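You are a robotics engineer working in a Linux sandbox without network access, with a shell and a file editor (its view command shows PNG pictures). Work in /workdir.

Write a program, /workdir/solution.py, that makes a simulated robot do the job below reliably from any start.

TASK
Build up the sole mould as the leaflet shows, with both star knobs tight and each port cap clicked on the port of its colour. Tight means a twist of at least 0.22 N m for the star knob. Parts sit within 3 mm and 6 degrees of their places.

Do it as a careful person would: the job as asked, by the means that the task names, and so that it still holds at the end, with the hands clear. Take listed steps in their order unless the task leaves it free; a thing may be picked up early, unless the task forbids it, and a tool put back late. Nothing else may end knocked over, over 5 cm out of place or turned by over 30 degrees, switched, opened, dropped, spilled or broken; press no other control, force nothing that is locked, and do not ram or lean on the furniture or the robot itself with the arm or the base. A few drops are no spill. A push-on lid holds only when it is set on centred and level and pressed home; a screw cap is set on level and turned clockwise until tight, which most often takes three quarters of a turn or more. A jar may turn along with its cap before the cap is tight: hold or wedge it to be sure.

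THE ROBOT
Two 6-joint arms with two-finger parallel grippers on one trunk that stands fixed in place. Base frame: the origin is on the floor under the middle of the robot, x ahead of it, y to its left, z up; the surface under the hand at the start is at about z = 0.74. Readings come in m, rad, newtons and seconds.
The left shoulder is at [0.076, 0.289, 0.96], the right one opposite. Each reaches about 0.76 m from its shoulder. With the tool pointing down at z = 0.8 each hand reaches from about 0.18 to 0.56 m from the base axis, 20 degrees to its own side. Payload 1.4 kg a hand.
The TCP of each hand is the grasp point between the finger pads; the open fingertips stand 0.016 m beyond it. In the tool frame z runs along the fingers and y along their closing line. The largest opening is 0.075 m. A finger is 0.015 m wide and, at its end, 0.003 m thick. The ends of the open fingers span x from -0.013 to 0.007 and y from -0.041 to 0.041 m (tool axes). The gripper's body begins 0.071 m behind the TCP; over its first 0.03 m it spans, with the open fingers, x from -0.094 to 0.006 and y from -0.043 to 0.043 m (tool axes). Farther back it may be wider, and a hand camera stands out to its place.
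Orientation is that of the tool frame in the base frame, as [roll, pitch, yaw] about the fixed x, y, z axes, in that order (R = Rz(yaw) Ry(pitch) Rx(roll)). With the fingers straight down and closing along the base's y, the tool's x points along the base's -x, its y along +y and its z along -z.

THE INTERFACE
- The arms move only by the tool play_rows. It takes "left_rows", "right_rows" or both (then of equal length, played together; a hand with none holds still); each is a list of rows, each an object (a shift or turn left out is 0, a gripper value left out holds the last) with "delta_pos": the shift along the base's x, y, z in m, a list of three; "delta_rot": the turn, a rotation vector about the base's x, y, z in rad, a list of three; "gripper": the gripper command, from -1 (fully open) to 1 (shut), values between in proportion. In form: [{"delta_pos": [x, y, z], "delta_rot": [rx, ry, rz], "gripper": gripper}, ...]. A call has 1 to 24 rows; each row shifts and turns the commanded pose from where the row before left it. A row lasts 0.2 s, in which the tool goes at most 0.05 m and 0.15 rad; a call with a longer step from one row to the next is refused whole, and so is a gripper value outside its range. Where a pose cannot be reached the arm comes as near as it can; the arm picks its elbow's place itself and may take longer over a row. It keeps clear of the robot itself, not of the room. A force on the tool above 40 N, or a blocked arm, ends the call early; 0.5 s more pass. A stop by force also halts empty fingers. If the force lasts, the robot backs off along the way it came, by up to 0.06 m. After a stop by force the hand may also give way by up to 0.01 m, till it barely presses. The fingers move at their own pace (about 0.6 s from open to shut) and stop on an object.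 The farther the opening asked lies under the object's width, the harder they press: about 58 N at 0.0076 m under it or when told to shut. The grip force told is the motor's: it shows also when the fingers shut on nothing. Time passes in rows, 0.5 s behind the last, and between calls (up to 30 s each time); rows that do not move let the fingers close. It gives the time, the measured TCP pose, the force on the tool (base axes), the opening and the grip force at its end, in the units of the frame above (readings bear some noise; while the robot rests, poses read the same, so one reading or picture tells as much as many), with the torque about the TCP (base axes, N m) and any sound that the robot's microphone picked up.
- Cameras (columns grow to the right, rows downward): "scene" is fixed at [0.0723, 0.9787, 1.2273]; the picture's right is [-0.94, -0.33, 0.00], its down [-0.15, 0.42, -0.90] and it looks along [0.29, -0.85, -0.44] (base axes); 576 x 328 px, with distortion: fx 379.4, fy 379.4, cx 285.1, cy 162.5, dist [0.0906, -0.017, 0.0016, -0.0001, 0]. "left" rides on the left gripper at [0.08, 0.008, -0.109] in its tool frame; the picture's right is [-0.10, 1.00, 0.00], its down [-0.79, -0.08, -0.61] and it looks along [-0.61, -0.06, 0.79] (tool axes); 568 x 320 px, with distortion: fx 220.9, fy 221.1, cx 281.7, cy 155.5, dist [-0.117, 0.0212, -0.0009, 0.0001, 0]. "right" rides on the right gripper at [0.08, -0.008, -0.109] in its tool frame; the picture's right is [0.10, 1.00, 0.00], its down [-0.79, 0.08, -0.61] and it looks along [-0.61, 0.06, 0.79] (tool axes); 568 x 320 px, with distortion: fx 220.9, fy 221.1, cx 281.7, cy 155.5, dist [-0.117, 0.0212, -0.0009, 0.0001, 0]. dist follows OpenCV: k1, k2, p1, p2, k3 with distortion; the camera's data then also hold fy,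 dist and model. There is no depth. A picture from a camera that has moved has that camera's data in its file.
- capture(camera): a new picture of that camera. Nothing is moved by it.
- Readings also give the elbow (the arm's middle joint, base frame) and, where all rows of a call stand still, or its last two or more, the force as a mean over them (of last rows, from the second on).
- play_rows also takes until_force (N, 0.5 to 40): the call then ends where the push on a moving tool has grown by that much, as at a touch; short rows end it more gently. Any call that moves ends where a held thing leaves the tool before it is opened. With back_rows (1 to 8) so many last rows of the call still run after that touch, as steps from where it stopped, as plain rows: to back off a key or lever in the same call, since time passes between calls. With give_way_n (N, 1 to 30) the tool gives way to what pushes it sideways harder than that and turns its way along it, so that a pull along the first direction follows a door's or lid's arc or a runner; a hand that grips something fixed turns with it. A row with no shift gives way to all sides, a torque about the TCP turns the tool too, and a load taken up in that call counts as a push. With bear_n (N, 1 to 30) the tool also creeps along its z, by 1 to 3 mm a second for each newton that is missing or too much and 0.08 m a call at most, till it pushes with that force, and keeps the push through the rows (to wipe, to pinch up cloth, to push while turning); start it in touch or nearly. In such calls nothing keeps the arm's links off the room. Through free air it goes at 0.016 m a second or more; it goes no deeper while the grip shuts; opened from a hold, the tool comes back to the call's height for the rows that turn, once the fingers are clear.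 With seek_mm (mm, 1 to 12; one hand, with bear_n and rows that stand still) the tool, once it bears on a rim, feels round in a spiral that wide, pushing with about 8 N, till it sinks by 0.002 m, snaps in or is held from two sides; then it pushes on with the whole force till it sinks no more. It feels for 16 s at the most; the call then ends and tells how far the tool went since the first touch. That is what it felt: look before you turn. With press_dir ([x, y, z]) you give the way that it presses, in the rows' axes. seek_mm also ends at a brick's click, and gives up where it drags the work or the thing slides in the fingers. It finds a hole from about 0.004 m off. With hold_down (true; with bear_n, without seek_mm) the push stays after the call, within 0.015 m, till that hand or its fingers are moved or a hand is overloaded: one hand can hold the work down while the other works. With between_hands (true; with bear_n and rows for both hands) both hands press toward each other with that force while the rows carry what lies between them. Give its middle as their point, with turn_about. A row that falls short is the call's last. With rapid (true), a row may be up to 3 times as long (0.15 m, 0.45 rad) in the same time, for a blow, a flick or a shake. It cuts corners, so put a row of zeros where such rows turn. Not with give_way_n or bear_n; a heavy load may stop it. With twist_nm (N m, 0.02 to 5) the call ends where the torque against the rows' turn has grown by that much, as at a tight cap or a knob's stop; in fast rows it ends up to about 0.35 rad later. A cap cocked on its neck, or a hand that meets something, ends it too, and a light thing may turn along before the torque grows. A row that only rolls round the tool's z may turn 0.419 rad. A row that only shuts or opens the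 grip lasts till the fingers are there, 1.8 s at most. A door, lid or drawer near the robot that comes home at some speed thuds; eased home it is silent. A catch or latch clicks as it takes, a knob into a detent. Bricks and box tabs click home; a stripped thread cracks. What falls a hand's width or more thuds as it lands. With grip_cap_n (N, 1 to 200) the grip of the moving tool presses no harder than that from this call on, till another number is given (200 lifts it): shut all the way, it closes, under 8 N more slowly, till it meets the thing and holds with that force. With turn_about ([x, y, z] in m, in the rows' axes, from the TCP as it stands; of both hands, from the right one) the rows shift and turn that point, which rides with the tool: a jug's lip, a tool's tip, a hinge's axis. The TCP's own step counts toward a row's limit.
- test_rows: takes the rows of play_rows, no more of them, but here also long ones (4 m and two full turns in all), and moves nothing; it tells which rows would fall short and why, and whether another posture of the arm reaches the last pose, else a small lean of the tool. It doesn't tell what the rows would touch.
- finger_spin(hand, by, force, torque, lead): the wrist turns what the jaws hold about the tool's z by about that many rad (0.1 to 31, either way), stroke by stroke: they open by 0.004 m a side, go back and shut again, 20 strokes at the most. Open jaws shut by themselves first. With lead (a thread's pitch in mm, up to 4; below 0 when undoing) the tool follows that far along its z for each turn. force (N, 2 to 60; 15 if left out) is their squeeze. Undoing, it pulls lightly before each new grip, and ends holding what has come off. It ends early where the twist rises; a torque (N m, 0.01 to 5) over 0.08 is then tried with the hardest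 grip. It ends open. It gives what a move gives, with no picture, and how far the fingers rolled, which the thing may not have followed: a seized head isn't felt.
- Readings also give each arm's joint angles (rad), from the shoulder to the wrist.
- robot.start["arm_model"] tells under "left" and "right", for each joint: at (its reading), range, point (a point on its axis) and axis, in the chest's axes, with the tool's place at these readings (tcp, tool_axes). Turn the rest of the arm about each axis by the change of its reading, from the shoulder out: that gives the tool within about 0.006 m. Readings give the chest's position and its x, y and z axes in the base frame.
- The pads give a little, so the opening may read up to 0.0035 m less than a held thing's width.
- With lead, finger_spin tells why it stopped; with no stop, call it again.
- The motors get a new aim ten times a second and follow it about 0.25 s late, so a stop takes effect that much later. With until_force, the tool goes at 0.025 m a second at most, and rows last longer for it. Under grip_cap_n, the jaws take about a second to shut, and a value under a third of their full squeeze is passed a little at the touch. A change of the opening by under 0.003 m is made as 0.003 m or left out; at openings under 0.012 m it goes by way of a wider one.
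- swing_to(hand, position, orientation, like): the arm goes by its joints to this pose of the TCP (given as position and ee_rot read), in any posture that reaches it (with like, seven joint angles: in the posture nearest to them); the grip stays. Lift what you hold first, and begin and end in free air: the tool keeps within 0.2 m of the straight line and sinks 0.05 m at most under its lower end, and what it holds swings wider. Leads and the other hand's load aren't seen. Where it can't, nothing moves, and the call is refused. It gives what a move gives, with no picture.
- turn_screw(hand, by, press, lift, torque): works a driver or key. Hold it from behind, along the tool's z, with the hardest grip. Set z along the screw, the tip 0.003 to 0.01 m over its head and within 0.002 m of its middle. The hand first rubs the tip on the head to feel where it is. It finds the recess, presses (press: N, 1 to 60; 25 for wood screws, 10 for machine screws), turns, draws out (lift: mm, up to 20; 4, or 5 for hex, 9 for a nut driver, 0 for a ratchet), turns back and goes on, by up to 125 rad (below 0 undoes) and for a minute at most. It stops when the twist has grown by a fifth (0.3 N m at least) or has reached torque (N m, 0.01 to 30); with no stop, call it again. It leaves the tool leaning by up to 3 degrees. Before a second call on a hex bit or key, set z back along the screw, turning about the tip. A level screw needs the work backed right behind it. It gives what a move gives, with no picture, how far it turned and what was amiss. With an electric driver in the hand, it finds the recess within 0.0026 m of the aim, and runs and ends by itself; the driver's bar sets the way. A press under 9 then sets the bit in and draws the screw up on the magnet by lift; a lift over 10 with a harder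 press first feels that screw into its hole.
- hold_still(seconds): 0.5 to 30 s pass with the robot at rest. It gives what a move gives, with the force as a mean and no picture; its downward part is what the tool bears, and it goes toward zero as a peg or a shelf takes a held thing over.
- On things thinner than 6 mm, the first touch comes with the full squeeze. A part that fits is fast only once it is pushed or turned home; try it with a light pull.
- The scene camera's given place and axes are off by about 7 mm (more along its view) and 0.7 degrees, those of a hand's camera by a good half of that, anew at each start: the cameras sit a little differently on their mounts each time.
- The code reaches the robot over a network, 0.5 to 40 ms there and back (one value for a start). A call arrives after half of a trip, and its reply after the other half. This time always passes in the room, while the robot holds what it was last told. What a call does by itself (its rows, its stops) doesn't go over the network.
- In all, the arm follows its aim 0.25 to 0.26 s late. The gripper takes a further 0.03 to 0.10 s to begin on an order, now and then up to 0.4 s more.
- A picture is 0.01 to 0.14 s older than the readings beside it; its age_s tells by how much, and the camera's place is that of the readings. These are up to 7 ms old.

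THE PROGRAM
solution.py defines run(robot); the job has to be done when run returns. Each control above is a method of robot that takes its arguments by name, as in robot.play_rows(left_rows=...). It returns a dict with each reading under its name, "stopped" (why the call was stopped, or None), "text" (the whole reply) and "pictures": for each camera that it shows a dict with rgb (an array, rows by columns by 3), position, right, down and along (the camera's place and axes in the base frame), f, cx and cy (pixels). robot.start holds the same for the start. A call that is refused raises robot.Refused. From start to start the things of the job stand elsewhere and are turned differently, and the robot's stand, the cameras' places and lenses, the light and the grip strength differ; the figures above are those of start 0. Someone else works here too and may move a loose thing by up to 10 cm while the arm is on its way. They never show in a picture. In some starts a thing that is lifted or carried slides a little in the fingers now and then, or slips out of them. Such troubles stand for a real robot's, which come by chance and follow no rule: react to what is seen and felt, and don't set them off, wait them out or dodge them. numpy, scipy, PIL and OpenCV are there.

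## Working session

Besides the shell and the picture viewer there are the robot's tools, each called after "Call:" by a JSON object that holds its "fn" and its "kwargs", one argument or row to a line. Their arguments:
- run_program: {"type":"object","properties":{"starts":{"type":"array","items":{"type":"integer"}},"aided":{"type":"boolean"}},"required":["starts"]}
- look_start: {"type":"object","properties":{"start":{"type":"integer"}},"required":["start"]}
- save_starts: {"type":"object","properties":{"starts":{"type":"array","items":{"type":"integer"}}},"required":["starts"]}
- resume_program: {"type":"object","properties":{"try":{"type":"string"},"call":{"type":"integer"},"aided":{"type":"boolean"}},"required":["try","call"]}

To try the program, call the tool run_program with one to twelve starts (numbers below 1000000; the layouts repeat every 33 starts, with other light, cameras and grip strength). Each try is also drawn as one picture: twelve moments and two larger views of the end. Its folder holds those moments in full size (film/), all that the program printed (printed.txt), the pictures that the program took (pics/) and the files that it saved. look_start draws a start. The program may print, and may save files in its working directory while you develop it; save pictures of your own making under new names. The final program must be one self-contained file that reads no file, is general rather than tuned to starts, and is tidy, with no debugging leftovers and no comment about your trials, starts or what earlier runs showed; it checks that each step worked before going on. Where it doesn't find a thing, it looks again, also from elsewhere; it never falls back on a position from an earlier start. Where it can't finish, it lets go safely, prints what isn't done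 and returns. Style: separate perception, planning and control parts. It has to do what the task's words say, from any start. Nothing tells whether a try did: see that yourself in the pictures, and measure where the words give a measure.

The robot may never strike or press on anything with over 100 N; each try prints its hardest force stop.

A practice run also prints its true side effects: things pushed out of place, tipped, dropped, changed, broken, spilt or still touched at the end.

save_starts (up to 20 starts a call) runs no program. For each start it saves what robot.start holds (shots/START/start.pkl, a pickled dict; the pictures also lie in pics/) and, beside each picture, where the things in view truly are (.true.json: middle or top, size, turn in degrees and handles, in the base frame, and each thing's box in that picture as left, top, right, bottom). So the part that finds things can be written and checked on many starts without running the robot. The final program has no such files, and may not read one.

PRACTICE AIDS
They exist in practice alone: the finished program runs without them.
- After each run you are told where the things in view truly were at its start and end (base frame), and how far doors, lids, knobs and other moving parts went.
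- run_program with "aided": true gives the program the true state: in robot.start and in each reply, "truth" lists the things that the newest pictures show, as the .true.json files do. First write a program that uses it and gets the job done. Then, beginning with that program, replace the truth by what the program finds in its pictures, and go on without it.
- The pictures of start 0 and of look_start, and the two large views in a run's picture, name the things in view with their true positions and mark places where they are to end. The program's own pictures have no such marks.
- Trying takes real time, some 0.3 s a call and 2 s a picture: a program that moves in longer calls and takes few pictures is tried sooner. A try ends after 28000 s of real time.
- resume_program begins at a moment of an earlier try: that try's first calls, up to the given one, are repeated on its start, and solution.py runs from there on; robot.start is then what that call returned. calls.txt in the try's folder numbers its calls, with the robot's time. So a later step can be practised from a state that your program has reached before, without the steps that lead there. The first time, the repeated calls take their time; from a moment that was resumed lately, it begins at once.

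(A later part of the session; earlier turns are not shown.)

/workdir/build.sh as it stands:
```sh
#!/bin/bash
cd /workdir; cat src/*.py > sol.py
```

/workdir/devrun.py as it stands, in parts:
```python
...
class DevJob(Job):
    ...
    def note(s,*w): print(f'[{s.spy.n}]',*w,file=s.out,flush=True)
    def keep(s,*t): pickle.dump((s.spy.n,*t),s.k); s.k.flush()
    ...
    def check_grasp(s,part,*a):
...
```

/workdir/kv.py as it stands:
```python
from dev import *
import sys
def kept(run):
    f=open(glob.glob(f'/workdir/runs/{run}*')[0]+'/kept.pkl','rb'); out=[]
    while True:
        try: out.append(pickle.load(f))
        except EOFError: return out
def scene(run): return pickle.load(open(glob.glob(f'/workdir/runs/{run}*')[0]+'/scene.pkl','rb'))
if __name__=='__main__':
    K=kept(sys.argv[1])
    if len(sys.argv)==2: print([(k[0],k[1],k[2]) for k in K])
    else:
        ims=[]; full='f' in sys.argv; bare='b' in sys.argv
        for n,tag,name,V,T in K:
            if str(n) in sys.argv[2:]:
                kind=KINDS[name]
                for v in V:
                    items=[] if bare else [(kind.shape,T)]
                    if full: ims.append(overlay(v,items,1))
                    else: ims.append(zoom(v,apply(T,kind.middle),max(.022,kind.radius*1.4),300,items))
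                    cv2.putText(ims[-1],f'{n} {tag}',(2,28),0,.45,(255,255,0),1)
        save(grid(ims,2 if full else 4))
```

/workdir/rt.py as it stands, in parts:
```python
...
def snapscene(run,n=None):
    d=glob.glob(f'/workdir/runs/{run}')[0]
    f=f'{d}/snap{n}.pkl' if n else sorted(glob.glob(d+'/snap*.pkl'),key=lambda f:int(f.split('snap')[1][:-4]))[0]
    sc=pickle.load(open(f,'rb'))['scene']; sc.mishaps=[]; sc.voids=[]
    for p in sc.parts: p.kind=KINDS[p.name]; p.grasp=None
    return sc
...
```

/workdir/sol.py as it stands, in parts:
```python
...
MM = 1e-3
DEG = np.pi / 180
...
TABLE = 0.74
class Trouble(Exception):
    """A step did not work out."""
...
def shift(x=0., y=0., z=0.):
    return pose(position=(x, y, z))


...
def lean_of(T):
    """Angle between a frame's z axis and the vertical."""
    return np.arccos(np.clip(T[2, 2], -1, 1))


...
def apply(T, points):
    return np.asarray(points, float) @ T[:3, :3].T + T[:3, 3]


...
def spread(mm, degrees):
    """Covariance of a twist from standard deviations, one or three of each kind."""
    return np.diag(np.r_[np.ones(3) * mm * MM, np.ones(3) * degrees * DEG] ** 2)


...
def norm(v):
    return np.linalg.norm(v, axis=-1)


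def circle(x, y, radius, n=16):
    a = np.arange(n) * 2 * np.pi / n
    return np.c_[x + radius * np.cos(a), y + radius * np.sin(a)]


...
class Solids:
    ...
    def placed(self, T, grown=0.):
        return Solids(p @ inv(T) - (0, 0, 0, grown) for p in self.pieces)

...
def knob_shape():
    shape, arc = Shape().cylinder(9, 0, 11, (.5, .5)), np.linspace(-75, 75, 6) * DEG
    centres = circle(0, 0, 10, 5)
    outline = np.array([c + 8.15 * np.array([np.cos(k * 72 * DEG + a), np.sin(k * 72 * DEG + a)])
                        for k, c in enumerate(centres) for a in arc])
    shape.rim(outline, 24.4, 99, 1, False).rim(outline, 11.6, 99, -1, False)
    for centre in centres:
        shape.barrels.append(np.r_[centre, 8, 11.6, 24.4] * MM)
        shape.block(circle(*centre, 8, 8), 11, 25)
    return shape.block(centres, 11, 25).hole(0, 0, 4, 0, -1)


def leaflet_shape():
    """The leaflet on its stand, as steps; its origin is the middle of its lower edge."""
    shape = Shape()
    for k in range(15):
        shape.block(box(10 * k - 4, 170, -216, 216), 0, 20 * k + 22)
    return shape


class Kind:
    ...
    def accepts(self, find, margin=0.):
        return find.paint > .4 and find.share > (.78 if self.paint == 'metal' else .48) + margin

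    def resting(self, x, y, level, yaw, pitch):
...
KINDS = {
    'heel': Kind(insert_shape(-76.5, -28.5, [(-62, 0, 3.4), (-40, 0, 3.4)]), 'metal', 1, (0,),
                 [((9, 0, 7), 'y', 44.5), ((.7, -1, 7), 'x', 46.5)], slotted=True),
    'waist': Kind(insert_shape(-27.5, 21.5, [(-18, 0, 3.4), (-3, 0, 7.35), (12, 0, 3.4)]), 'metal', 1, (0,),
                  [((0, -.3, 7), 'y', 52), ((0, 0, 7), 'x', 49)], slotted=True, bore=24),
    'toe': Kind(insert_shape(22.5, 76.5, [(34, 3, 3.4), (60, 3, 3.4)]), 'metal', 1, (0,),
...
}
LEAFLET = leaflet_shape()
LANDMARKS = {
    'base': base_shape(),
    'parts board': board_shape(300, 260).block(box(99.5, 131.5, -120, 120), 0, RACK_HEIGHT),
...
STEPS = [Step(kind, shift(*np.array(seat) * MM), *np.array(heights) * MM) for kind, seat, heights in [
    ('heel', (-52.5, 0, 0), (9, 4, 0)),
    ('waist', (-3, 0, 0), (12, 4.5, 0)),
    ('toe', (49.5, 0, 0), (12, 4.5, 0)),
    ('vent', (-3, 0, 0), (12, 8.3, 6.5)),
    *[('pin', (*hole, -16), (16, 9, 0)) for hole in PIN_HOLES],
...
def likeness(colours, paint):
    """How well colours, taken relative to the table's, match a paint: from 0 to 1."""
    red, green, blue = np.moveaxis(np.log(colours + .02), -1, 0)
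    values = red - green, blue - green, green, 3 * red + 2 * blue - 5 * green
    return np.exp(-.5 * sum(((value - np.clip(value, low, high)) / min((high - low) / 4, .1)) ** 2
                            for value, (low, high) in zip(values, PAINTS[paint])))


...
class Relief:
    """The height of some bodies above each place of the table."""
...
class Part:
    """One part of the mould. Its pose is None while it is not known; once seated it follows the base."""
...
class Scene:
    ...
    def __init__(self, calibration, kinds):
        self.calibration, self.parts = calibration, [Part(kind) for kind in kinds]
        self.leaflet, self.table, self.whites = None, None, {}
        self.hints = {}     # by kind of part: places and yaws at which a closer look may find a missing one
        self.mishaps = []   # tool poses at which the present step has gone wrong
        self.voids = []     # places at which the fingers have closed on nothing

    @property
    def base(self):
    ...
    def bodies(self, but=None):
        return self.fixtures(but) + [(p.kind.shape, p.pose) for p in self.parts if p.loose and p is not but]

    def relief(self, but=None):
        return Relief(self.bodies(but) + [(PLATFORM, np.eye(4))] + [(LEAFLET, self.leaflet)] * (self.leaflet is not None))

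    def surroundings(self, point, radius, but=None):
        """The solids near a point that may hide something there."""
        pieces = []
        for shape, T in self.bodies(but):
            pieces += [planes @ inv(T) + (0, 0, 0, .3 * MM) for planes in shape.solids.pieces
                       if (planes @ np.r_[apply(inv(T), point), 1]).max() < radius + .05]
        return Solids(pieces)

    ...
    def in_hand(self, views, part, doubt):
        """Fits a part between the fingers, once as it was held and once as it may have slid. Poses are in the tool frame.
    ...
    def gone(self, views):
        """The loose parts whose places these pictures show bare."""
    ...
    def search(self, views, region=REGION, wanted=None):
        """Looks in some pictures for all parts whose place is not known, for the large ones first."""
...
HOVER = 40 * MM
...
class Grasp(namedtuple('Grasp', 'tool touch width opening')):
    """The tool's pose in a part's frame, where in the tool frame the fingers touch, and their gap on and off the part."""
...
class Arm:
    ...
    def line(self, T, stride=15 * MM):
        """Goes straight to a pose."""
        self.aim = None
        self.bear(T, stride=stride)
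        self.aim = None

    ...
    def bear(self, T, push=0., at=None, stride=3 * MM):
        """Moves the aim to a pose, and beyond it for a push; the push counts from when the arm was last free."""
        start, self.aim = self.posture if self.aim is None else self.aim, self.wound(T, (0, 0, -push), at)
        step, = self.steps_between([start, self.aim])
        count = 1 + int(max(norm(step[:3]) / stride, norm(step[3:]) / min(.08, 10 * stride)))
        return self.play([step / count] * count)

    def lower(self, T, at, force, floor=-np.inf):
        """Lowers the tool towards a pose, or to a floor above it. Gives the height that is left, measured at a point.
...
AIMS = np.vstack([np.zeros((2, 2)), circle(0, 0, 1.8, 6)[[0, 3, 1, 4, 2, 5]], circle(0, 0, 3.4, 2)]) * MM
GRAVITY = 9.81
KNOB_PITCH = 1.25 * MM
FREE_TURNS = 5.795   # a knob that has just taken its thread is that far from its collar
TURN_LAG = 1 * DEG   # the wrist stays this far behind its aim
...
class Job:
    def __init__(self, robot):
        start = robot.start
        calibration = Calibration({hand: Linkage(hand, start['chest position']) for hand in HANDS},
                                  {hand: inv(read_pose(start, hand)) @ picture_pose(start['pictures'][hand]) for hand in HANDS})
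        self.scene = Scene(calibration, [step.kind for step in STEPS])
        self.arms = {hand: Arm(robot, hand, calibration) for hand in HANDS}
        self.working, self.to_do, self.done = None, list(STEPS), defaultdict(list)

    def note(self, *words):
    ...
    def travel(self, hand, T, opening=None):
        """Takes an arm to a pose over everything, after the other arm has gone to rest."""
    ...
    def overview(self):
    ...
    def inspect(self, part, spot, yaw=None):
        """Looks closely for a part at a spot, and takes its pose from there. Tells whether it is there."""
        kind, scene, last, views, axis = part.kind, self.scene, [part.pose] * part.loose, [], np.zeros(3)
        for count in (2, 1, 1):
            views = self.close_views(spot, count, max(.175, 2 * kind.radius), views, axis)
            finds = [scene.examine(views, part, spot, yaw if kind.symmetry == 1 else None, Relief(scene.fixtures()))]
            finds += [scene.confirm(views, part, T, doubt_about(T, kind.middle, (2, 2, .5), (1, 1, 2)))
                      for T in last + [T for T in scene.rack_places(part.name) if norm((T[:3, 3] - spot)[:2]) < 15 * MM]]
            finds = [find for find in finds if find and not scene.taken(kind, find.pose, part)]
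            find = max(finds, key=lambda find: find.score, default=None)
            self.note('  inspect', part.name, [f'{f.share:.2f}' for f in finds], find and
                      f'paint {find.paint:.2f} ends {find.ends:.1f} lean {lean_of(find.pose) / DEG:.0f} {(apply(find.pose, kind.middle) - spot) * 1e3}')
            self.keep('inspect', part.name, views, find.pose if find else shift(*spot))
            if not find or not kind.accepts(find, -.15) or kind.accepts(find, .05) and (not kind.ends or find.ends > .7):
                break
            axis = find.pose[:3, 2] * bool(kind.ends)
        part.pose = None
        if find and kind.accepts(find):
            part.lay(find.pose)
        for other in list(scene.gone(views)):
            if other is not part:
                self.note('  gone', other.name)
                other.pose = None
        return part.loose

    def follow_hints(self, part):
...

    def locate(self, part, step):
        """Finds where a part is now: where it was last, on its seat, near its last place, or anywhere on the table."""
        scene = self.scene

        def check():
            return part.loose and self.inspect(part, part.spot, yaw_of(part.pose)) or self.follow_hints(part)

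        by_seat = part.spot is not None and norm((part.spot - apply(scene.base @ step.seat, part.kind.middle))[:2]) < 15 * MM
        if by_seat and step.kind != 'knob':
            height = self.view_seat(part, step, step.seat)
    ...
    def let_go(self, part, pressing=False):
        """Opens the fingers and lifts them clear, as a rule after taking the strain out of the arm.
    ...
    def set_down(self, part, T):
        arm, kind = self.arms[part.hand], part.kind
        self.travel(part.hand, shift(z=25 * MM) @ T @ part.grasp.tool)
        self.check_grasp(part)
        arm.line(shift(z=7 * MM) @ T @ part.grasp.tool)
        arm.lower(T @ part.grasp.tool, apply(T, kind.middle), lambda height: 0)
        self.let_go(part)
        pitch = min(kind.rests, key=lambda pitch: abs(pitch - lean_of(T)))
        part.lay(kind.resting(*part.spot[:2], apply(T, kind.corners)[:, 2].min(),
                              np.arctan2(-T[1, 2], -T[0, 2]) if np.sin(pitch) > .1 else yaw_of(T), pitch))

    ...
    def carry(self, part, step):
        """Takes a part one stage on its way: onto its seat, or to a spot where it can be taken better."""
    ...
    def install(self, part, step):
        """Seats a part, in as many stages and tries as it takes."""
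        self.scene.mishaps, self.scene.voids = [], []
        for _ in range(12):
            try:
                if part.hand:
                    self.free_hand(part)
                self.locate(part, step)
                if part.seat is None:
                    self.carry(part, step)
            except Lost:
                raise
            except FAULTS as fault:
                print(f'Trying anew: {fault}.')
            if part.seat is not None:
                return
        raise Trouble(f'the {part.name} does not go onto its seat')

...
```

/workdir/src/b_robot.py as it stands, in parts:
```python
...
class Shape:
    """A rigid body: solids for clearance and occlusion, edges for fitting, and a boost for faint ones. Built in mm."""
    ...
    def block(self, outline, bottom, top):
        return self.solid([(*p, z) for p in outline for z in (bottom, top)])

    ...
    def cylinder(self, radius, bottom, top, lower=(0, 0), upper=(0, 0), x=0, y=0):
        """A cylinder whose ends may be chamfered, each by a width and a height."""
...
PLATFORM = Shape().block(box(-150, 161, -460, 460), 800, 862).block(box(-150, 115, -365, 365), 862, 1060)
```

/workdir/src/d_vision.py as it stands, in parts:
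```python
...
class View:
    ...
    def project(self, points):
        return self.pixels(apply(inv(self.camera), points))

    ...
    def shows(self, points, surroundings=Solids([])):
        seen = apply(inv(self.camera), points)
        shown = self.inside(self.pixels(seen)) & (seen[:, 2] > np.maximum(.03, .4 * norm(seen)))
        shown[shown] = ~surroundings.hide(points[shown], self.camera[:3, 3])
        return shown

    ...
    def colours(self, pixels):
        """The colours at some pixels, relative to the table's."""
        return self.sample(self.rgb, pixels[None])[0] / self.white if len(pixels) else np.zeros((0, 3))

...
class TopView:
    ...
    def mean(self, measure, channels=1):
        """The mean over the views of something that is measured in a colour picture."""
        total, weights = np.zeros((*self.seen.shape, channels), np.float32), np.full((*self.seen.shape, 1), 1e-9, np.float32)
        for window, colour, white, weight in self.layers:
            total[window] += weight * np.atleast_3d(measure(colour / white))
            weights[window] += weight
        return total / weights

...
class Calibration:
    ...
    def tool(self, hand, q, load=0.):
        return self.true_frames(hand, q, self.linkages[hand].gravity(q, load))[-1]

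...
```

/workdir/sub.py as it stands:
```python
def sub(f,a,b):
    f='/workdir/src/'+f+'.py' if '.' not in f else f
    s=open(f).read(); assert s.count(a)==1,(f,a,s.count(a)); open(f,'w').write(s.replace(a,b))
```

```bash
cd /workdir && for d in runs/054_*; do echo $d $(grep -h -E "gone|missing" $d/log.txt | tr '\n' ';'); done; cat nm.sh; cat stub.py; sed -n 1,60p devrun.py; cat release.py
```

```text
runs/054_start100
runs/054_start117
runs/054_start123
runs/054_start124
runs/054_start125
runs/054_start126
runs/054_start127 [94] missing inner ring;
runs/054_start128 [127] gone sprue;
runs/054_start129
runs/054_start130
runs/054_start131
runs/054_start99 [300] gone red cap;
#!/bin/bash
# nm.sh prefix : near misses per run
for r in /workdir/runs/$1*; do echo -n "$(basename $r): "; awk '/ STEP /{s=$3} /fitted False/{f[s]++} /worked down/{w[s]++} /^\[[0-9]*\] (the|a|no|out|missing) /{m=$0; sub(/^\[[0-9]*\] /,"",m); gsub(/the /,"",m); printf "%s:%s; ", s, substr(m,1,28)} /stuck over/{printf "%s:stuck; ",s} /gone/{printf "%s:gone %s; ",s,$3} / tight True/{printf "%s:tight; ",s} /END/{e=$0} END{for(k in f) if(f[k]>1) printf "f%s=%d ",k,f[k]; for(k in w) if(w[k]>1) printf "w%s=%d ",k,w[k]; sub(/.*END/,"",e); print "|" e}' $r/log.txt | cut -c1-420; done
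import sys; sys.path.insert(0,'/workdir')
from devrun import *
def run(robot): full(robot)
"""Dev harness: logs calls and kept views."""
import sys,pickle,time,traceback,os,glob,re
os.environ['OMP_NUM_THREADS']=os.environ['OPENBLAS_NUM_THREADS']='1'
from sol import *
cv2.setNumThreads(1); Find.__new__.__defaults__=(0,); Grasp.__new__.__defaults__=(.075,)
np.set_printoptions(precision=1,suppress=True,linewidth=200)
TN={'heel':'heel insert','waist':'waist insert','toe':'toe insert','vent':'vent plug','pin':'guide pin','outer ring':'outer side ring','inner ring':'inner side ring','plate':'core plate','sprue':'sprue bush','collar':'clamp collar','knob':'star knob','red cap':'red port cap','blue cap':'blue port cap'}
class Spy:
    def __init__(s,r): s.r=r; s.start=r.start; s.Refused=r.Refused; s.f=open('texts.txt','w'); s.n=0; s.truth=None; s.last=None
    def __getattr__(s,name):
        def f(**k):
            out=getattr(s.r,name)(**k); s.n+=1; s.truth=out.get('truth',s.truth)
            if name!='capture':
                s.last=out; h=k.get('hand') or ('left' if 'left_rows' in k else 'right')
                t=out['text']; t=' '.join(l for l in t.split('\n') if not l.startswith(('left_','right_','chest','clock','left joints allow','right joints allow')))
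                s.f.write(f"{s.n} {name} {[(a,len(b) if a.endswith('rows') else b) for a,b in k.items()]} {out.get('stopped')} F{out.get(h+'_wrist_force')} M{out.get(h+'_moment')} w{out.get(h+'_grip_width')} q{out.get(h+'_joint angles')} | {t[:400]}\n"); s.f.flush()
            return out
        return f
class DevJob(Job):
    def __init__(s,robot,resume=None):
        s.spy=Spy(robot); s.spy.note=s.note; sys.modules['sol'].print=lambda t: s.note(t.replace('Trying anew: ',''),*([] if isinstance(sys.exc_info()[1],Trouble) else ['FAULT',traceback.format_exc()[-500:]])); s.out=open('log.txt','w'); s.k=open('kept.pkl','wb')
        if resume is None: Job.__init__(s,s.spy); return
        run,n=resume; d=pickle.load(open(glob.glob(f'/workdir/runs/{run}*')[0]+f'/snap{n}.pkl','rb'))
        s.__dict__.update(d); s.spy.n=n; s.arms={h:Arm(s.spy,h,s.scene.calibration) for h in HANDS}
        for p in s.scene.parts: p.kind=KINDS[p.name]; p.grasp=None
        s.scene.mishaps=[]; s.scene.voids=[]
        s.to_do=STEPS[sum(p.seat is not None for p in s.scene.parts):]; s.survey=lambda:None
        s.done=defaultdict(list)
        for p in s.scene.parts:
            if p.seat is not None and p.name!=s.to_do[0].kind: s.done[p.name].append((p,min((x for x in STEPS if x.kind==p.name),key=lambda x:norm(x.seat[:2,3]-p.seat[:2,3]))))
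    def note(s,*w): print(f'[{s.spy.n}]',*w,file=s.out,flush=True)
    def keep(s,*t): pickle.dump((s.spy.n,*t),s.k); s.k.flush()
    def snap(s,name=None):
        if name: pickle.dump(s.scene,open(name+'.pkl','wb'))
        else: pickle.dump({k:v for k,v in s.__dict__.items() if k not in('spy','out','k','arms','survey','done','to_do')},open(f'snap{s.spy.n}.pkl','wb')); s.note('snap')
    def check_grasp(s,part,*a):
        g0=part.grasp; r=Job.check_grasp(s,part,*a); tr=s.spy.truth
        if tr:
            tr=tr['things'] if isinstance(tr,dict) else tr; T=s.held_pose(part); m=apply(T,part.kind.middle)
            c=[t for t in tr if t['name']==TN[part.name] and norm(t['centre']-m)<.04]; b=[t for t in tr if t['name']=='mould base']
            if b: s.spy.true_base=flat(*b[0]['centre'][:2],.762,b[0]['yaw']*DEG)
            B=s.spy.__dict__.get('true_base')
            if c and B is not None:
                t=min(c,key=lambda t:norm(t['centre']-m)); x=apply(s.scene.base@inv(B),t['centre'])
                s.note('      true-est (tool axes)',s.arms[part.hand].tool[:3,:3].T@(x-m)*1e3,'tilt',t['tilt'],'est',round(lean_of(T)/DEG,1))
                s.keep('truth',part.name,[],dict(g0=tuple(g0),doubt=a,centre=x,t=t,dyaw=yaw_of(s.scene.base@inv(B))))
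        return r
    def install(s,part,step):
        s.snap(); s.note('STEP',[k for k,x in enumerate(STEPS) if x is step][0],step.kind,'t',s.spy.last and s.spy.last['clock'])
        Job.install(s,part,step); s.truly(step.kind)
    def truly(s,name):
        if not s.spy.truth: return
        s.spy.capture(camera='scene'); tr=s.spy.truth
        tr=tr['things'] if isinstance(tr,dict) else tr
        b=[t for t in tr if t['name']=='mould base']
        if not b: return
        B=flat(*b[0]['centre'][:2],.762,b[0]['yaw']*DEG)
        for t in tr:
            x=apply(inv(B),t['centre'])*1e3
            if t['name']==TN[name] and abs(x[0])<140 and abs(x[1])<80: s.note('  TRUE',name,x,'z',(np.array(t['foot_top_z'])-.762)*1e3,'tilt',t['tilt'],'yaw',t['yaw']-b[0]['yaw'])
"""sol.py -> final.py without the dev hooks"""
import ast,re,builtins
src=open('/workdir/sol.py').read(); lines=src.split('\n'); drop=set()
for node in ast.walk(ast.parse(src)):
    if isinstance(node,ast.FunctionDef) and node.name in('note','keep','show','exerts'):
        n=2 if node.name=='show' else 1
        drop|=set(range(node.lineno-1,node.end_lineno+n))
    if isinstance(node,ast.Expr) and isinstance(node.value,ast.Call) and isinstance(node.value.func,ast.Attribute) and node.value.func.attr in('note','keep'):
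        drop|=set(range(node.lineno-1,node.end_lineno))
out='\n'.join(l for k,l in enumerate(lines) if k not in drop)
tree=ast.parse(out); open('/workdir/final.py','w').write(out)
# crude lint: unused names
names=[n.id for n in ast.walk(tree) if isinstance(n,ast.Name) and isinstance(n.ctx,ast.Load)]+[n.attr for n in ast.walk(tree) if isinstance(n,ast.Attribute) and isinstance(n.ctx,ast.Load)]
used=set(names)
for n in ast.walk(tree):
    if isinstance(n,(ast.FunctionDef,ast.ClassDef)) and n.name not in used and not n.name.startswith('__'): print('unused def',n.name)
    if isinstance(n,ast.Attribute) and isinstance(n.ctx,ast.Store) and n.attr not in used: print('unused attr',n.attr,n.lineno)
    if isinstance(n,ast.FunctionDef):
        loads={x.id for x in ast.walk(n) if isinstance(x,ast.Name) and isinstance(x.ctx,ast.Load)}
        for x in ast.walk(n):
            if isinstance(x,ast.Name) and isinstance(x.ctx,ast.Store) and x.id not in loads and x.id!='_': print('unused local',n.name,x.id)
        for a in n.args.args:
            if a.arg not in loads and a.arg!='self': print('unused arg',n.name,a.arg)
for n in tree.body:
    if isinstance(n,ast.Assign):
        for x in ast.walk(n):
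            if isinstance(x,ast.Name) and isinstance(x.ctx,ast.Store) and x.id not in used: print('unused global',x.id)
    if isinstance(n,(ast.Import,ast.ImportFrom)):
        for a in n.names:
            if (a.asname or a.name) not in used: print('unused import',a.name)
L=out.split('\n'); print(len(L),'lines; >120:',sum(len(l)>120 for l in L),'>130:',sum(len(l)>130 for l in L),'max',max(map(len,L)))
```

```bash
cd /workdir && awk '/STEP 1 /,/STEP 4 /' runs/054_start99/log.txt | cut -c1-170 | head -90; ls runs/054_start99; cat runs/054_start99/printed.txt | head -30
```

```text
[204] STEP 1 waist t 249.1
[213]   inspect waist ['0.86', '0.86'] paint 0.83 ends 0.0 lean 0 [-0.2  0.1  0.4]
[213] waist left tight False cost 1.8 tilt 15 touch [ 0.  0. 13.]
[218]   before 0.90 paint 0.90 [ 0.2  0.4  0.2 -0.3  0.  -0. ]
[223]   at grasp [0.6 0.6 1.1 0.1 0.1 0.1]
[224]   width 0.0526 0.052000000000000005
[228]   in hand 1  0.99 p0.67 e0.0 [ 0.5  0.  -0.1  0.2 -0.1  0.5] base None
[228]       true-est (tool axes) [0.  0.4 0.3] tilt 2 est 1.5
[231]   in hand 1  0.87 p0.66 e0.0 [ 0.1  0.  -0.2 -0.  -0.1  0. ] base [0.3 0.2 0.1]
[231]       true-est (tool axes) [ 0.9 -0.  -0.3] tilt 2 est 2.1
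[234]   in hand 1  0.88 p0.63 e0.0 [ 0.1  0.  -0.2  0.1  0.3 -0.1] base [ 0.   0.1 -0.2]
[234]       true-est (tool axes) [ 0.4 -0.2 -0.3] tilt 0 est 0.4
[238]   over seat [ 0.3 -0.9  3.3  0.1 -0.  -0.1]
[239]     lower 0 N [ 0.7  0.1 10.6 -0.  -0.3  0. ] -1.2
[240]     lower 0 N [-0.4 -0.8  5.8 -0.1 -0.3 -0.1] -1.2
[241]     lower 0 N [ 0.2  0.3  1.3 -0.  -0.2  0. ] -1.5
[242]     lower 0 N [-0.1  0.  -0.4 -0.  -0.2  0. ] -1.6
[243]     lower 0 N [-0.   0.  -0.4 -0.  -0.2  0. ] -1.6
[243]   fitted True -0.4
[254]   on seat 2 0.97 paint 0.81 ends 0.0 height -0.4
[255]   TRUE waist [-3.2  0.   6. ] z [ 0. 12.] tilt 0 yaw 0.0
[255] snap
[255] STEP 2 toe t 306.8
[263]   inspect toe ['0.85', '0.84'] paint 0.83 ends 0.0 lean 0 [0.1 0.3 0.6]
[263] toe right tight False cost 4.2 tilt 0 touch [ 0.  0. 11.]
[266]   before 0.94 paint 0.81 [ 0.1  0.1 -0.3 -0.2  0.1  0.1]
[271]   at grasp [ 0.3  0.1 -0.4 -0.   0.   0. ]
[272]   width 0.0572 0.057
[275]   in hand 1  0.89 p0.76 e0.0 [ 0.3 -0.2 -0.2 -0.3  0.2 -0.3] base [ 0.2  0.1 -0.1]
[275]       true-est (tool axes) [-2.3 -0.7  0.2] tilt 0 est 0.9
[278]   in hand 1  0.91 p0.68 e0.0 [ 0.  -0.  -0.2 -0.1  0.   0.2] base [-0.3 -0.1  0.1]
[278]       true-est (tool axes) [-1.1 -0.5  0.2] tilt 1 est 0.4
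[280]     lower 0 N [ 6.   4.  11.6  1.  -0.7 -0.1] 2.1
[281]     lower 0 N [ 4.4  2.2  0.5  0.9 -0.2 -0.1] 2.6
[282]     lower 0 N [ 4.3  2.4  0.1  1.1 -0.1 -0. ] -1.5
[292]   inspect toe ['0.83', '0.84'] paint 0.77 ends 0.0 lean 0 [-1.9  0.7 -0.1]
[297]   inspect toe ['0.82', '0.82'] paint 0.80 ends 0.0 lean 0 [-2.1  0.7 -0.1]
[300]   inspect toe ['0.86', '0.86'] paint 0.85 ends 0.0 lean 0 [-2.   0.7 -0.2]
[300]   gone red cap
[300] toe left tight False cost 0.7 tilt 0 touch [ 0.  0. 13.]
[304]   before 0.86 paint 0.87 [-0.2 -0.2  0.1 -0.  -0.  -0.1]
[308]   at grasp [ 0.4  0.3 -0.5 -0.2 -0.1 -0.2]
[309]   width 0.0567 0.057
[312]   in hand 1  0.99 p0.72 e0.0 [ 0.2  0.   0.2  0.8 -0.5  0.4] base [ 0.3  0.2 -0.3]
[312]       true-est (tool axes) [0.3 0.6 0.1] tilt 1 est 2.0
[316]   in hand 1  0.94 p0.64 e0.0 [-0.  -0.1 -0.  -0.1 -0.1  0. ] base [-0.4 -0.1  0.2]
[316]       true-est (tool axes) [ 0.1 -0.1  0.3] tilt 3 est 2.0
[319]   in hand 1  0.94 p0.65 e0.0 [ 0.   0.  -0.1 -0.1  0.1 -0.1] base [-0.1  0.1  0.2]
[319]       true-est (tool axes) [0.8 0.1 0.2] tilt 1 est 0.5
[323]   over seat [ 0.8 -0.5  3.1 -0.1 -0.2 -0. ]
[324]     lower 0 N [-0.3  0.4 10.1  0.2  0.1 -0. ] -1.0
[325]     lower 0 N [ 0.6 -0.3  7.6  0.  -0.  -0.1] -2.0
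[326]     lower 0 N [ 0.5 -0.9  6.5 -0.   0.  -0.1] -2.7
[327]     lower 0 N [ 0.3 -0.2  3.7 -0.  -0.1 -0. ] -1.7
[328]     lower 0 N [ 0.4 -0.2 -0.6 -0.   0.  -0. ] -1.1
[329]     lower 0 N [ 0.4 -0.2 -0.5 -0.   0.  -0. ] -1.1
[329]   fitted True -0.5
[338]   on seat 2 1.00 paint 0.93 ends 0.0 height -0.7
[339]   TRUE toe [49.   1.1  6. ] z [ 0. 12.] tilt 0 yaw 1.0
[339] snap
[339] STEP 3 vent t 408.6
[346]   inspect vent ['0.92', '0.92'] paint 0.99 ends 2.0 lean 0 [ 0.2 -0.   0.2]
[346] vent left tight False cost 1.0 tilt 0 touch [ 0.  0. 13.]
[349]   before 0.72 paint 0.93 [-0.3 -0.5 -0.   0.   0.  -0. ]
[352]   at grasp [-0.5  0.  -0.   0.1 -0.1  0.1]
[353]   width 0.0124 0.013800000000000002
[356]   in hand 1  1.00 p0.95 e0.0 [ 0.9  0.1  0.   0.  -0.1  0. ] base [-0.3 -0.5 -0.2]
[356]       true-est (tool axes) [-1.5 -0.2  0.6] tilt 1 est 0.9
[360]   in hand 1  0.90 p0.95 e0.0 [ 0.1  0.  -0.1  0.  -0.   0. ] base [0.1 0.  0. ]
[360]       true-est (tool axes) [-0.5 -0.5  0.7] tilt 1 est 0.5
[364]   in hand 1  1.00 p0.94 e0.0 [ 0.  -0.  -0.1  0.  -0.1 -0. ] base [ 0.1  0.2 -0.1]
[364]       true-est (tool axes) [-0.4 -0.4  0.7] tilt 0 est 0.5
[368]   over seat [ 1.  -0.2  2.2 -0.1 -0.2  0.1]
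[369]     lower 0 N [ 0.1  0.1  8.3 -0.1 -0.2  0.1] -0.4
[370]     lower 0 N [ 0.2  0.4  6.2 -0.1 -0.2  0.1] -0.2
[370]   fitted True 6.2
[379]   on seat 2 0.93 paint 0.98 ends 2.0 height 0.9
[380]   TRUE vent [-3.2  0.   7. ] z [ 0. 14.] tilt 0 yaw 67.0
[380] snap
[380] STEP 4 pin t 448.8
calls.txt
film
film.png
kept.pkl
log.txt
pics
printed.txt
scene.pkl
snap1271.pkl
snap1278.pkl
snap129.pkl
snap204.pkl
snap255.pkl
snap339.pkl
snap380.pkl
snap425.pkl
snap474.pkl
snap528.pkl
snap574.pkl
snap581.pkl
snap647.pkl
snap695.pkl
snap744.pkl
snap835.pkl
snap882.pkl
snap932.pkl
snap974.pkl
solution.py
texts.txt
STOP Lost('the red cap is not to be seen')
left 2
```

```bash
cd /workdir && cat rt.py | head -40; cat > a12.py <<'E'
from rt import *
from multiprocessing import Pool
def one(d):
    run=d.split('/')[-1]; snaps=sorted(int(f.split('snap')[1][:-4]) for f in glob.glob(f'runs/{run}/snap*.pkl')); out=[]; cache={}; tested=0
    for n,tag,name,V,T in kept(run):
        if tag not in('hand','before','seated','inspect'): continue
        s=max([s for s in snaps if s<n] or [-1])
        if s<0: continue
        if s not in cache: cache={s:snapscene(run,s)}
        sc=cache[s]; kind=KINDS[name]
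        for v in V[-2:]:
            hide=kind.shape.solids.placed(T,3*MM)
            for part in sc.parts:
                if not part.loose or part.name==name: continue
                points=apply(part.pose,part.kind.body)
                if norm(v.camera[:3,3]-points[0])<.3 and v.shows(points,v.blockers+hide).all() and v.shows(points,sc.surroundings(points.mean(0),.05,part)).mean()>.7:
                    l=likeness(v.colours(v.project(points)),part.kind.paint).mean(); tested+=1
                    if l<.15: out.append(f'{run[-8:]} {n} {tag} {name}: {part.name} {l:.2f} d{norm(v.camera[:3,3]-points[0]):.2f}')
    return [f'{run} tested {tested}']+out
if __name__=='__main__':
    with Pool(2) as P: R=P.map(one,sorted(glob.glob('/workdir/runs/054_*')))
    for r in R: print(r[0],len(r)-1,'\n   '+'\n   '.join(r[1:8]))
E
time python a12.py
```

```text
"""offline routes: rt.py LAYOUT… (from the true places) """
from kv import *
from u2 import TN
def az(T): return f"t{np.arctan2(-T[2,0],-T[2,2])/DEG:.0f}"
def snapscene(run,n=None):
    d=glob.glob(f'/workdir/runs/{run}')[0]
    f=f'{d}/snap{n}.pkl' if n else sorted(glob.glob(d+'/snap*.pkl'),key=lambda f:int(f.split('snap')[1][:-4]))[0]
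    sc=pickle.load(open(f,'rb'))['scene']; sc.mishaps=[]; sc.voids=[]
    for p in sc.parts: p.kind=KINDS[p.name]; p.grasp=None
    return sc
def truescene(s):
    sc=snapscene('029_start7'); cal=sc.calibration; cal.values=cal.values*0; tr=[]
    for t in truth(s):
        if not any(u['name']==t['name'] and norm(np.subtract(u['centre'],t['centre']))<.008 for u in tr): tr.append(t)
    b=[t for t in tr if t['name']=='mould base'][0]; cal.marks['base']=flat(*b['centre'][:2],.762,b['yaw']*DEG)
    pins=sorted([t['centre'] for t in tr if t['name']=='guide pin'],key=lambda c:c[1]); d=np.subtract(pins[-1],pins[0]); yaw=np.arctan2(d[1],d[0])-np.pi/2
    cal.marks['parts board']=flat(*np.mean(pins,0)[:2],.748,yaw)@shift(-.115,-.037)
    pl=[t for t in tr if t['name']=='core plate'][0]; cal.marks['plates board']=flat(*pl['centre'][:2],.748,(pl['yaw']+90)*DEG)@shift(-.085,0)
    sc.parts=[Part(st.kind) for st in STEPS]; sc.leaflet=None
    for t in tr:
        if t['name'] in TN:
            p=[p for p in sc.parts if p.name==TN[t['name']] and p.pose is None][0]; k=p.kind
            pitch=min(k.rests,key=lambda a:abs(a-t['tilt']*DEG))
            p.lay(k.resting(*t['centre'][:2],max(t["foot_top_z"][0],.748*(pitch==0 and t["tilt"]>4)),t['yaw']*DEG,pitch))
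    return sc
def choose(sc,step):
    parts=[p for p in sc.parts if p.name==step.kind and p.seat is None]
    seats=sorted([s for s in STEPS if s.kind==step.kind][-len(parts):],key=lambda s:(sc.base@s.seat)[1,3])
    parts.sort(key=lambda p:0 if p.spot is None else p.spot[1])
    return next(p for p,o in zip(parts,seats) if o is step)
def routes(sc,verbose=False):
    out=[]; legs=0; miss=[]
    for st in STEPS:
        p=choose(sc,st); line=''; t=time.time(); first=None; sp=p.spot; ln=None if p.pose is None else round(lean_of(p.pose)/DEG)
        if p.pose is None: miss.append(st.kind); p.seat=st.seat; continue
        try:
            for leg in range(4):
                for tight in (False,True):
                    r=Route(Planner(sc,p,tight),p,st); r.total,h,T,g=r.pick()
                    if np.isfinite(r.total): break
054_start100 tested 161 0 
   
054_start117 tested 181 0 
   
054_start123 tested 207 0 
   
054_start124 tested 174 0 
   
054_start125 tested 269 0 
   
054_start126 tested 176 0 
   
054_start127 tested 215 0 
   
054_start128 tested 136 2 
   start128 122 inspect heel: sprue 0.00 d0.25
   start128 127 inspect heel: collar 0.00 d0.21
054_start129 tested 246 0 
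   
054_start130 tested 199 0 
   
054_start131 tested 189 0 
   
054_start99 tested 167 6 
   _start99 292 inspect toe: red cap 0.00 d0.23
   _start99 292 inspect toe: red cap 0.00 d0.18
   _start99 297 inspect toe: red cap 0.00 d0.18
   _start99 300 inspect toe: red cap 0.00 d0.16
   _start99 304 before toe: red cap 0.00 d0.17
   _start99 312 hand toe: red cap 0.00 d0.16
real	0m10.997s
user	0m7.277s
sys	0m1.565s
```

```bash
cd /workdir && cat > ed9.py <<'E'
from sub import sub
sub('c_mould',"shape, arc = Shape().cylinder(9, 0, 11, (.5, .5))","shape, arc = Shape(1.5).cylinder(9, 0, 11, (.5, .5))")
sub('c_mould',"""        return find.paint > .4 and find.share > (.78 if self.paint == 'metal' else .48) + margin
""","""        \"\"\"Whether a find is good enough. Few edges show within a black part, so its silhouette counts for more.\"\"\"
        silhouette = self.paint == 'black' and find.paint > .65 and find.contrast > .3
        return find.paint > .4 and find.share > (.78 if self.paint == 'metal' else .34 if silhouette else .48) + margin
""")
sub('h_job',"""        self.travel(part.hand, shift(z=25 * MM) @ T @ part.grasp.tool)
        self.check_grasp(part)
        arm.line(shift(z=7 * MM) @ T @ part.grasp.tool)
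        arm.lower(T @ part.grasp.tool, apply(T, kind.middle), lambda height: 0)
        self.let_go(part)
""","""        self.travel(part.hand, shift(z=32 * MM) @ T @ part.grasp.tool)
        self.check_grasp(part)
        if arm.lower(T @ part.grasp.tool, apply(T, kind.middle), lambda height: height > SNAG) > SNAG:
            self.scene.snags.append(apply(T, kind.middle))
            arm.bear(shift(z=HOVER) @ T @ part.grasp.tool, stride=8 * MM)
            raise Trouble(f'something lies where the {part.name} was to be set down')
        self.let_go(part)
""")
sub('h_job',"""GRAVITY = 9.81
""","""GRAVITY = 9.81
SNAG = 11 * MM       # a part that stops higher than this on its way down to the table has met something
""")
sub('e_scene',"""        self.voids = []     # places at which the fingers have closed on nothing
""","""        self.voids = []     # places at which the fingers have closed on nothing
        self.snags = []     # places at which something has been felt that was not known to be there
""")
sub('e_scene',"""        return Relief(self.bodies(but) + [(PLATFORM, np.eye(4))] + [(LEAFLET, self.leaflet)] * (self.leaflet is not None))
""","""        others = [(PLATFORM, np.eye(4))] + [(LEAFLET, self.leaflet)] * (self.leaflet is not None)
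        return Relief(self.bodies(but) + others + [(UNKNOWN, shift(*point[:2], TABLE)) for point in self.snags])
""")
sub('c_mould',"""LEAFLET = leaflet_shape()
""","""LEAFLET = leaflet_shape()
UNKNOWN = Shape().block(circle(0, 0, 35, 10), 0, 33)
""")
sub('h_job',"""            if other is not part:
                self.note('  gone', other.name)
                other.pose = None
        return part.loose
""","""            if other is not part:
                self.note('  gone', other.name)
                other.pose, self.disturbed = None, True
        return part.loose
""")
sub('h_job',"""        self.working, self.to_do, self.done = None, list(STEPS), defaultdict(list)
""","""        self.working, self.disturbed, self.to_do, self.done = None, False, list(STEPS), defaultdict(list)
""")
sub('h_job',"""    def locate(self, part, step):
""","""    def take_stock(self):
        \"\"\"Looks over the whole table for parts that have been moved, so that nothing runs into them.\"\"\"
        self.note('take stock')
        views = self.overview()
        for part in list(self.scene.gone(views)):
            self.note('  gone', part.name)
            part.pose = None
        self.scene.search(views)
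        self.keep('overview', 'pin', views, None)
        self.disturbed, self.scene.snags = False, []

    def locate(self, part, step):
""")
sub('h_job',"""                self.locate(part, step)
                if part.seat is None:
                    self.carry(part, step)
""","""                self.locate(part, step)
                if part.seat is None and (self.disturbed or self.scene.snags):
                    self.take_stock()
                elif part.seat is None:
                    self.carry(part, step)
""")
E
python ed9.py; sed -i "s/s.scene.mishaps=\[\]; s.scene.voids=\[\]/s.scene.mishaps=[]; s.scene.voids=[]; s.scene.snags=[]; s.disturbed=False/" devrun.py; sed -i "s/sc.mishaps=\[\]; sc.voids=\[\]/sc.mishaps=[]; sc.voids=[]; sc.snags=[]/" rt.py; sed -n 1,60p src/b_robot.py; sed -n 95,140p src/d_vision.py
```

```text
# ======================================================================================
# Models
# ======================================================================================

class Shape:
    """A rigid body: solids for clearance and occlusion, edges for fitting, and a boost for faint ones. Built in mm."""

    def __init__(self, boost=1.):
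        self.boost, self.solids = boost, Solids([])
        self.corners = []
        self.edges = np.zeros((0, 13))      # point, tangent, both face normals, crease shows
        self.barrels = []                   # x, y, radius, bottom, top of round sides

    def solid(self, corners):
        self.corners.append(np.array(corners) * MM)
        self.solids += Solids([hull(self.corners[-1])])
        return self

    def edge(self, points, tangents, one, other, crease):
        n = len(points)
        faces = [np.broadcast_to(f, (n, 3)) for f in (one, other)]
        self.edges = np.vstack([self.edges, np.c_[points * MM, tangents, *faces, np.full(n, crease)]])
        return self

    def rim(self, outline, z, step, up=1, crease=True, closed=True):
        """The edge of a level face; the outline runs anticlockwise round the material."""
        points, tangents = along(np.c_[outline, np.full(len(outline), z)], step, closed)
        return self.edge(points, tangents, (0, 0, up), np.cross(tangents, (0, 0, 1)), crease)

    def hole(self, x, y, radius, z, up=1):
        return self.rim(circle(x, y, radius * 1.035, 12)[::-1], z, 99, up)

    def block(self, outline, bottom, top):
        return self.solid([(*p, z) for p in outline for z in (bottom, top)])

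    def prism(self, outline, bottom, top, step, crease=True):
        self.rim(outline, top, step, 1, crease).rim(outline, bottom, step, -1, crease)
        return self.block(outline, bottom, top)

    def cylinder(self, radius, bottom, top, lower=(0, 0), upper=(0, 0), x=0, y=0):
        """A cylinder whose ends may be chamfered, each by a width and a height."""
        profile = [(0, bottom), (radius - lower[0], bottom), (radius, bottom + lower[1]),
                   (radius, top - upper[1]), (radius - upper[0], top), (0, top)]
        profile = np.array(list(dict.fromkeys(profile)), float)
        normals, ring = unit(np.diff(profile, axis=0))[:, ::-1] * (1, -1), circle(0, 0, 1, 8 + 2 * int(radius))
        for (r, z), *faces in zip(profile[1:-1], normals, normals[1:]):
            self.edge(np.c_[r * ring + (x, y), z + 0 * ring[:, 0]], np.c_[ring[:, ::-1] * (-1, 1), 0 * ring[:, 0]],
                      *(np.c_[out * ring, up + 0 * ring[:, 0]] for out, up in faces), False)
        self.barrels.append(np.array([x, y, radius, bottom + lower[1], top - upper[1]]) * MM)
        return self.solid([(*p, z) for r, z in profile[1:-1] for p in circle(x, y, r, 10)])

    def outline(self, eye):
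        """Points and tangents of the edges that an eye, given in the body's frame, can see."""
        e = self.edges
        one, other = (((eye - e[:, :3]) * e[:, k:k + 3]).sum(1) > 0 for k in (6, 9))
        rows = [e[(one != other) | (one & other & (e[:, 12] > 0)), :6]]
        for x, y, radius, bottom, top in self.barrels:
            away = eye[:2] - (x, y)
        points, tangents = shape.outline(inv(body)[:3, 3])
        keep = view.shows(apply(T, points), blockers)
        self.view, self.points, seen = view, points[keep], apply(body, points[keep])
        self.pixels = view.pixels(seen)
        slopes = np.stack([view.pixels(seen + e) - self.pixels for e in np.eye(3) * 1e-5], -1) / 1e-5
        ways = unit(np.einsum('nij,nj->ni', slopes, tangents[keep] @ body[:3, :3].T))
        self.normals = ways[:, ::-1] * (1, -1)
        self.gains = np.einsum('ni,nij->nj', self.normals, slopes) * seen[:, 2:]
        self.slopes = slopes @ body[:3, :3]
        self.offsets, self.strength = np.zeros((2, len(seen)))
        self.boost = shape.boost

    def agreement(self, twists, blur):
        """For each small displacement of the shape, how many of its edges meet like edges in the picture."""
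        if not len(self.points):
            return np.zeros(len(twists))
        thin = 1 + len(self.points) // 150
        slopes, points = self.slopes[::thin], self.points[::thin]
        slopes = np.dstack([slopes, np.cross(points[:, None], slopes)]).astype(np.float32)
        pixels = np.float32(self.pixels[::thin]) + np.tensordot(np.float32(twists), slopes, (1, 2))
        image, corner = self.view.crop(pixels, 3 * blur + 3)
        field = View.sample(edge_field(image * self.boost, blur), pixels - np.float32(corner))
        return thin * np.tensordot(field, np.float32(doubled(self.normals[::thin])), 2)

    def pair(self, reach):
        """Looks for the contrast steps within so many pixels."""
        if not len(self.points):
            return self
        ways, steps = self.normals[:, ::-1] * (-1, 1), np.arange(-reach - 1.5, reach + 1.6, .5)
        lines = self.pixels[:, None] + steps[:, None] * self.normals[:, None]
        image, corner = self.view.crop(lines, 4)
        light = cv2.LUT(image, View.LIGHT)
        profile = sum(View.sample(light, lines - corner + k * ways[:, None], cv2.INTER_CUBIC) for k in (-1, 0, 1)) / 3
        slope, steps = norm(profile[:, 2:] - profile[:, :-2]), steps[1:-1]
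        contrast = 75 * self.boost * slope / np.sqrt(abs(profile[:, 1:-1].mean(2)) + .004)
        peak = (slope[:, 1:-1] >= slope[:, 2:]) & (slope[:, 1:-1] >= slope[:, :-2])
        score = peak * contrast[:, 1:-1] * np.exp(-.5 * (steps[1:-1] / (.7 * reach)) ** 2)
        rows, best = np.arange(len(score)), score.argmax(1) + 1
        a, b, c = (slope[rows, best + k] for k in (-1, 0, 1))
        self.offsets = steps[best] + .25 * np.clip((a - c) / np.minimum(a - 2 * b + c, -1e-9), -1, 1)
        self.strength = contrast[rows, best] * peak[rows, best - 1]
        return self

    def misses(self, T):
        """How far each edge lies from its contrast step, in pixels, and how the pose changes that."""
        body = inv(self.view.camera) @ T
```

```bash
cd /workdir && ./build.sh && cat > a13.py <<'E'
from rt import *
from multiprocessing import Pool
def one(d):
    run=d.split('/')[-1]; snaps=sorted(int(f.split('snap')[1][:-4]) for f in glob.glob(f'runs/{run}/snap*.pkl')); out=[]; last=None
    for n,tag,name,V,T in kept(run):
        if name!='knob': continue
        if tag=='hand': last=(V,T)
        if tag=='truth':
            sc=snapscene(run,max([s for s in snaps if s<n])); V,T0=last; part=Part('knob'); part.grasp=Grasp(*T['g0']); part.down=-V[0].tool[2,:3]
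            doubt=spread(*[np.array(x) for x in (T['doubt'] or ((.5,.3,.5),(.5,1,1)))]); row=f'{run[-8:]} {n}'
            for b in (1,1.5):
                part.kind.shape.boost=b
                st,sl=sc.in_hand(V,part,doubt); f=sl or st; m=apply(V[0].tool@f.pose,part.kind.middle)
                row+=f" | {'SLID' if sl else ''} s{f.share:.2f} {(V[0].tool[:3,:3].T@(T['centre']-m)*1e3).round(1)} l{lean_of(V[0].tool@f.pose)/DEG:.1f}"
            out.append(row+f" t{T['t']['tilt']}")
    return out
if __name__=='__main__':
    with Pool(2) as P: R=sum(P.map(one,sorted(glob.glob('/workdir/runs/054_*'))),[])
    print('\n'.join(R[::2]))
E
time python a13.py
```

```text
start100 1051 |  s0.68 [-0.4 -0.1  1.5] l0.9 |  s0.73 [-0.4 -0.1  1.5] l0.8 t1
start100 1057 |  s0.84 [-0.6 -1.   1.3] l0.4 |  s0.84 [-0.6 -1.   1.3] l0.4 t1
start100 1096 |  s0.82 [-0.2  0.6  0. ] l0.7 |  s0.86 [-0.2  0.6  0.1] l0.7 t2
start117 985 |  s0.79 [-0.9  1.3 -1.1] l1.1 |  s0.83 [-0.9  1.3 -1.1] l1.0 t1
start117 992 |  s0.52 [-0.1 -1.1 -1.1] l0.4 |  s0.62 [-0.1 -1.1 -1.1] l0.4 t1
start117 1032 |  s0.72 [-1.4 -0.4 -1. ] l0.8 |  s0.72 [-1.4 -0.4 -1. ] l0.8 t0
start117 1053 |  s0.69 [-1.4  0.2 -0.8] l0.3 |  s0.72 [-1.4  0.2 -0.8] l0.3 t7
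start123 1000 |  s0.57 [ 1.2  0.4 -1.8] l0.7 |  s0.59 [ 1.2  0.4 -1.8] l0.7 t1
start123 1040 |  s0.56 [-0.3  0.3 -0.1] l1.6 |  s0.69 [-0.3  0.3 -0.1] l1.8 t0
start123 1048 |  s0.74 [-0.1 -0.9 -0.7] l0.1 |  s0.71 [-0.1 -0.9 -0.7] l0.1 t2
start124 1320 |  s0.86 [ 0.3 -2.2 -0.6] l0.6 |  s0.86 [ 0.3 -2.2 -0.6] l0.6 t1
start124 1353 |  s0.77 [-0.6 -0.9 -0.5] l0.6 |  s0.79 [-0.6 -0.9 -0.5] l0.5 t0
start124 1393 |  s0.88 [-0.1  1.2  0.6] l1.7 |  s0.90 [-0.1  1.2  0.6] l1.7 t1
start124 1399 |  s0.86 [0.4 0.7 0.4] l0.5 |  s0.86 [0.4 0.7 0.4] l0.5 t1
start125 1010 |  s0.54 [ 0.2 -0.5  0.7] l90.0 |  s0.68 [ 0.2 -0.5  0.7] l90.0 t91
start126 967 |  s0.74 [ 0.2 -1.1 -0.6] l1.1 |  s0.74 [ 0.2 -1.1 -0.6] l1.1 t1
start126 1008 |  s0.90 [ 1.   0.8 -0.1] l0.9 |  s0.93 [ 1.   0.8 -0.1] l0.9 t1
start126 1015 |  s0.85 [-0.5  1.1  0. ] l0.3 |  s0.85 [-0.5  1.1  0. ] l0.3 t0
start127 1187 |  s0.85 [-0.  -0.4 -0.1] l0.7 |  s0.85 [-0.  -0.4 -0.1] l0.7 t1
start127 1227 |  s0.90 [ 1.  -0.3  0.8] l1.6 |  s0.90 [ 1.  -0.3  0.8] l1.6 t1
start127 1235 |  s0.87 [ 1.2  0.4 -0.1] l0.4 |  s0.87 [ 1.2  0.4 -0.1] l0.4 t1
start128 922 |  s0.73 [-0.6 -1.7 -0.4] l0.4 |  s0.73 [-0.6 -1.7 -0.4] l0.4 t1
start128 960 |  s0.78 [ 3.  -0.5 -1.4] l1.0 |  s0.81 [ 2.9 -0.5 -1.3] l1.0 t1
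start128 967 |  s0.75 [ 1.   0.4 -1.4] l0.3 |  s0.81 [ 1.   0.4 -1.4] l0.3 t1
start129 1011 |  s0.80 [ 0.8 -0.4 -0.6] l0.2 |  s0.80 [ 0.8 -0.4 -0.6] l0.2 t2
start129 1051 |  s0.74 [ 2.1 -0.2 -0.4] l0.3 |  s0.72 [ 2.1 -0.2 -0.4] l0.3 t1
start129 1057 |  s0.72 [ 0.8  0.1 -0.1] l0.5 |  s0.77 [ 0.8  0.1 -0.1] l0.5 t1
start130 1164 |  s0.86 [ 0.5 -1.   0.1] l0.5 |  s0.89 [ 0.5 -1.   0.1] l0.5 t1
start130 1204 |  s0.88 [ 0.8  1.1 -0.4] l0.9 |  s0.88 [ 0.8  1.1 -0.4] l0.9 t0
start130 1212 |  s0.70 [ 0.8  0.2 -0.3] l0.3 |  s0.70 [ 0.8  0.2 -0.2] l0.3 t1
start131 993 |  s0.77 [-0.5  0.2 -0.4] l0.9 |  s0.77 [-0.5  0.2 -0.4] l0.9 t1
start131 1031 |  s0.73 [-0.9  1.7 -0.1] l1.2 |  s0.77 [-0.9  1.7 -0.1] l1.1 t1
start131 1037 |  s0.81 [-1.1  1.7  0.3] l0.2 |  s0.85 [-1.1  1.7  0.2] l0.2 t1
_start99 955 |  s0.87 [ 1.6 -0.1 -0.7] l0.3 |  s0.92 [ 1.6 -0.1 -0.6] l0.3 t1
_start99 994 |  s0.83 [0.4 0.6 0.2] l1.0 |  s0.83 [0.4 0.6 0.2] l1.0 t0
_start99 1002 |  s0.94 [ 0.6 -0.5 -0.5] l0.1 |  s0.94 [ 0.6 -0.5 -0.5] l0.1 t1
real	0m7.580s
user	0m8.996s
sys	0m0.659s
```

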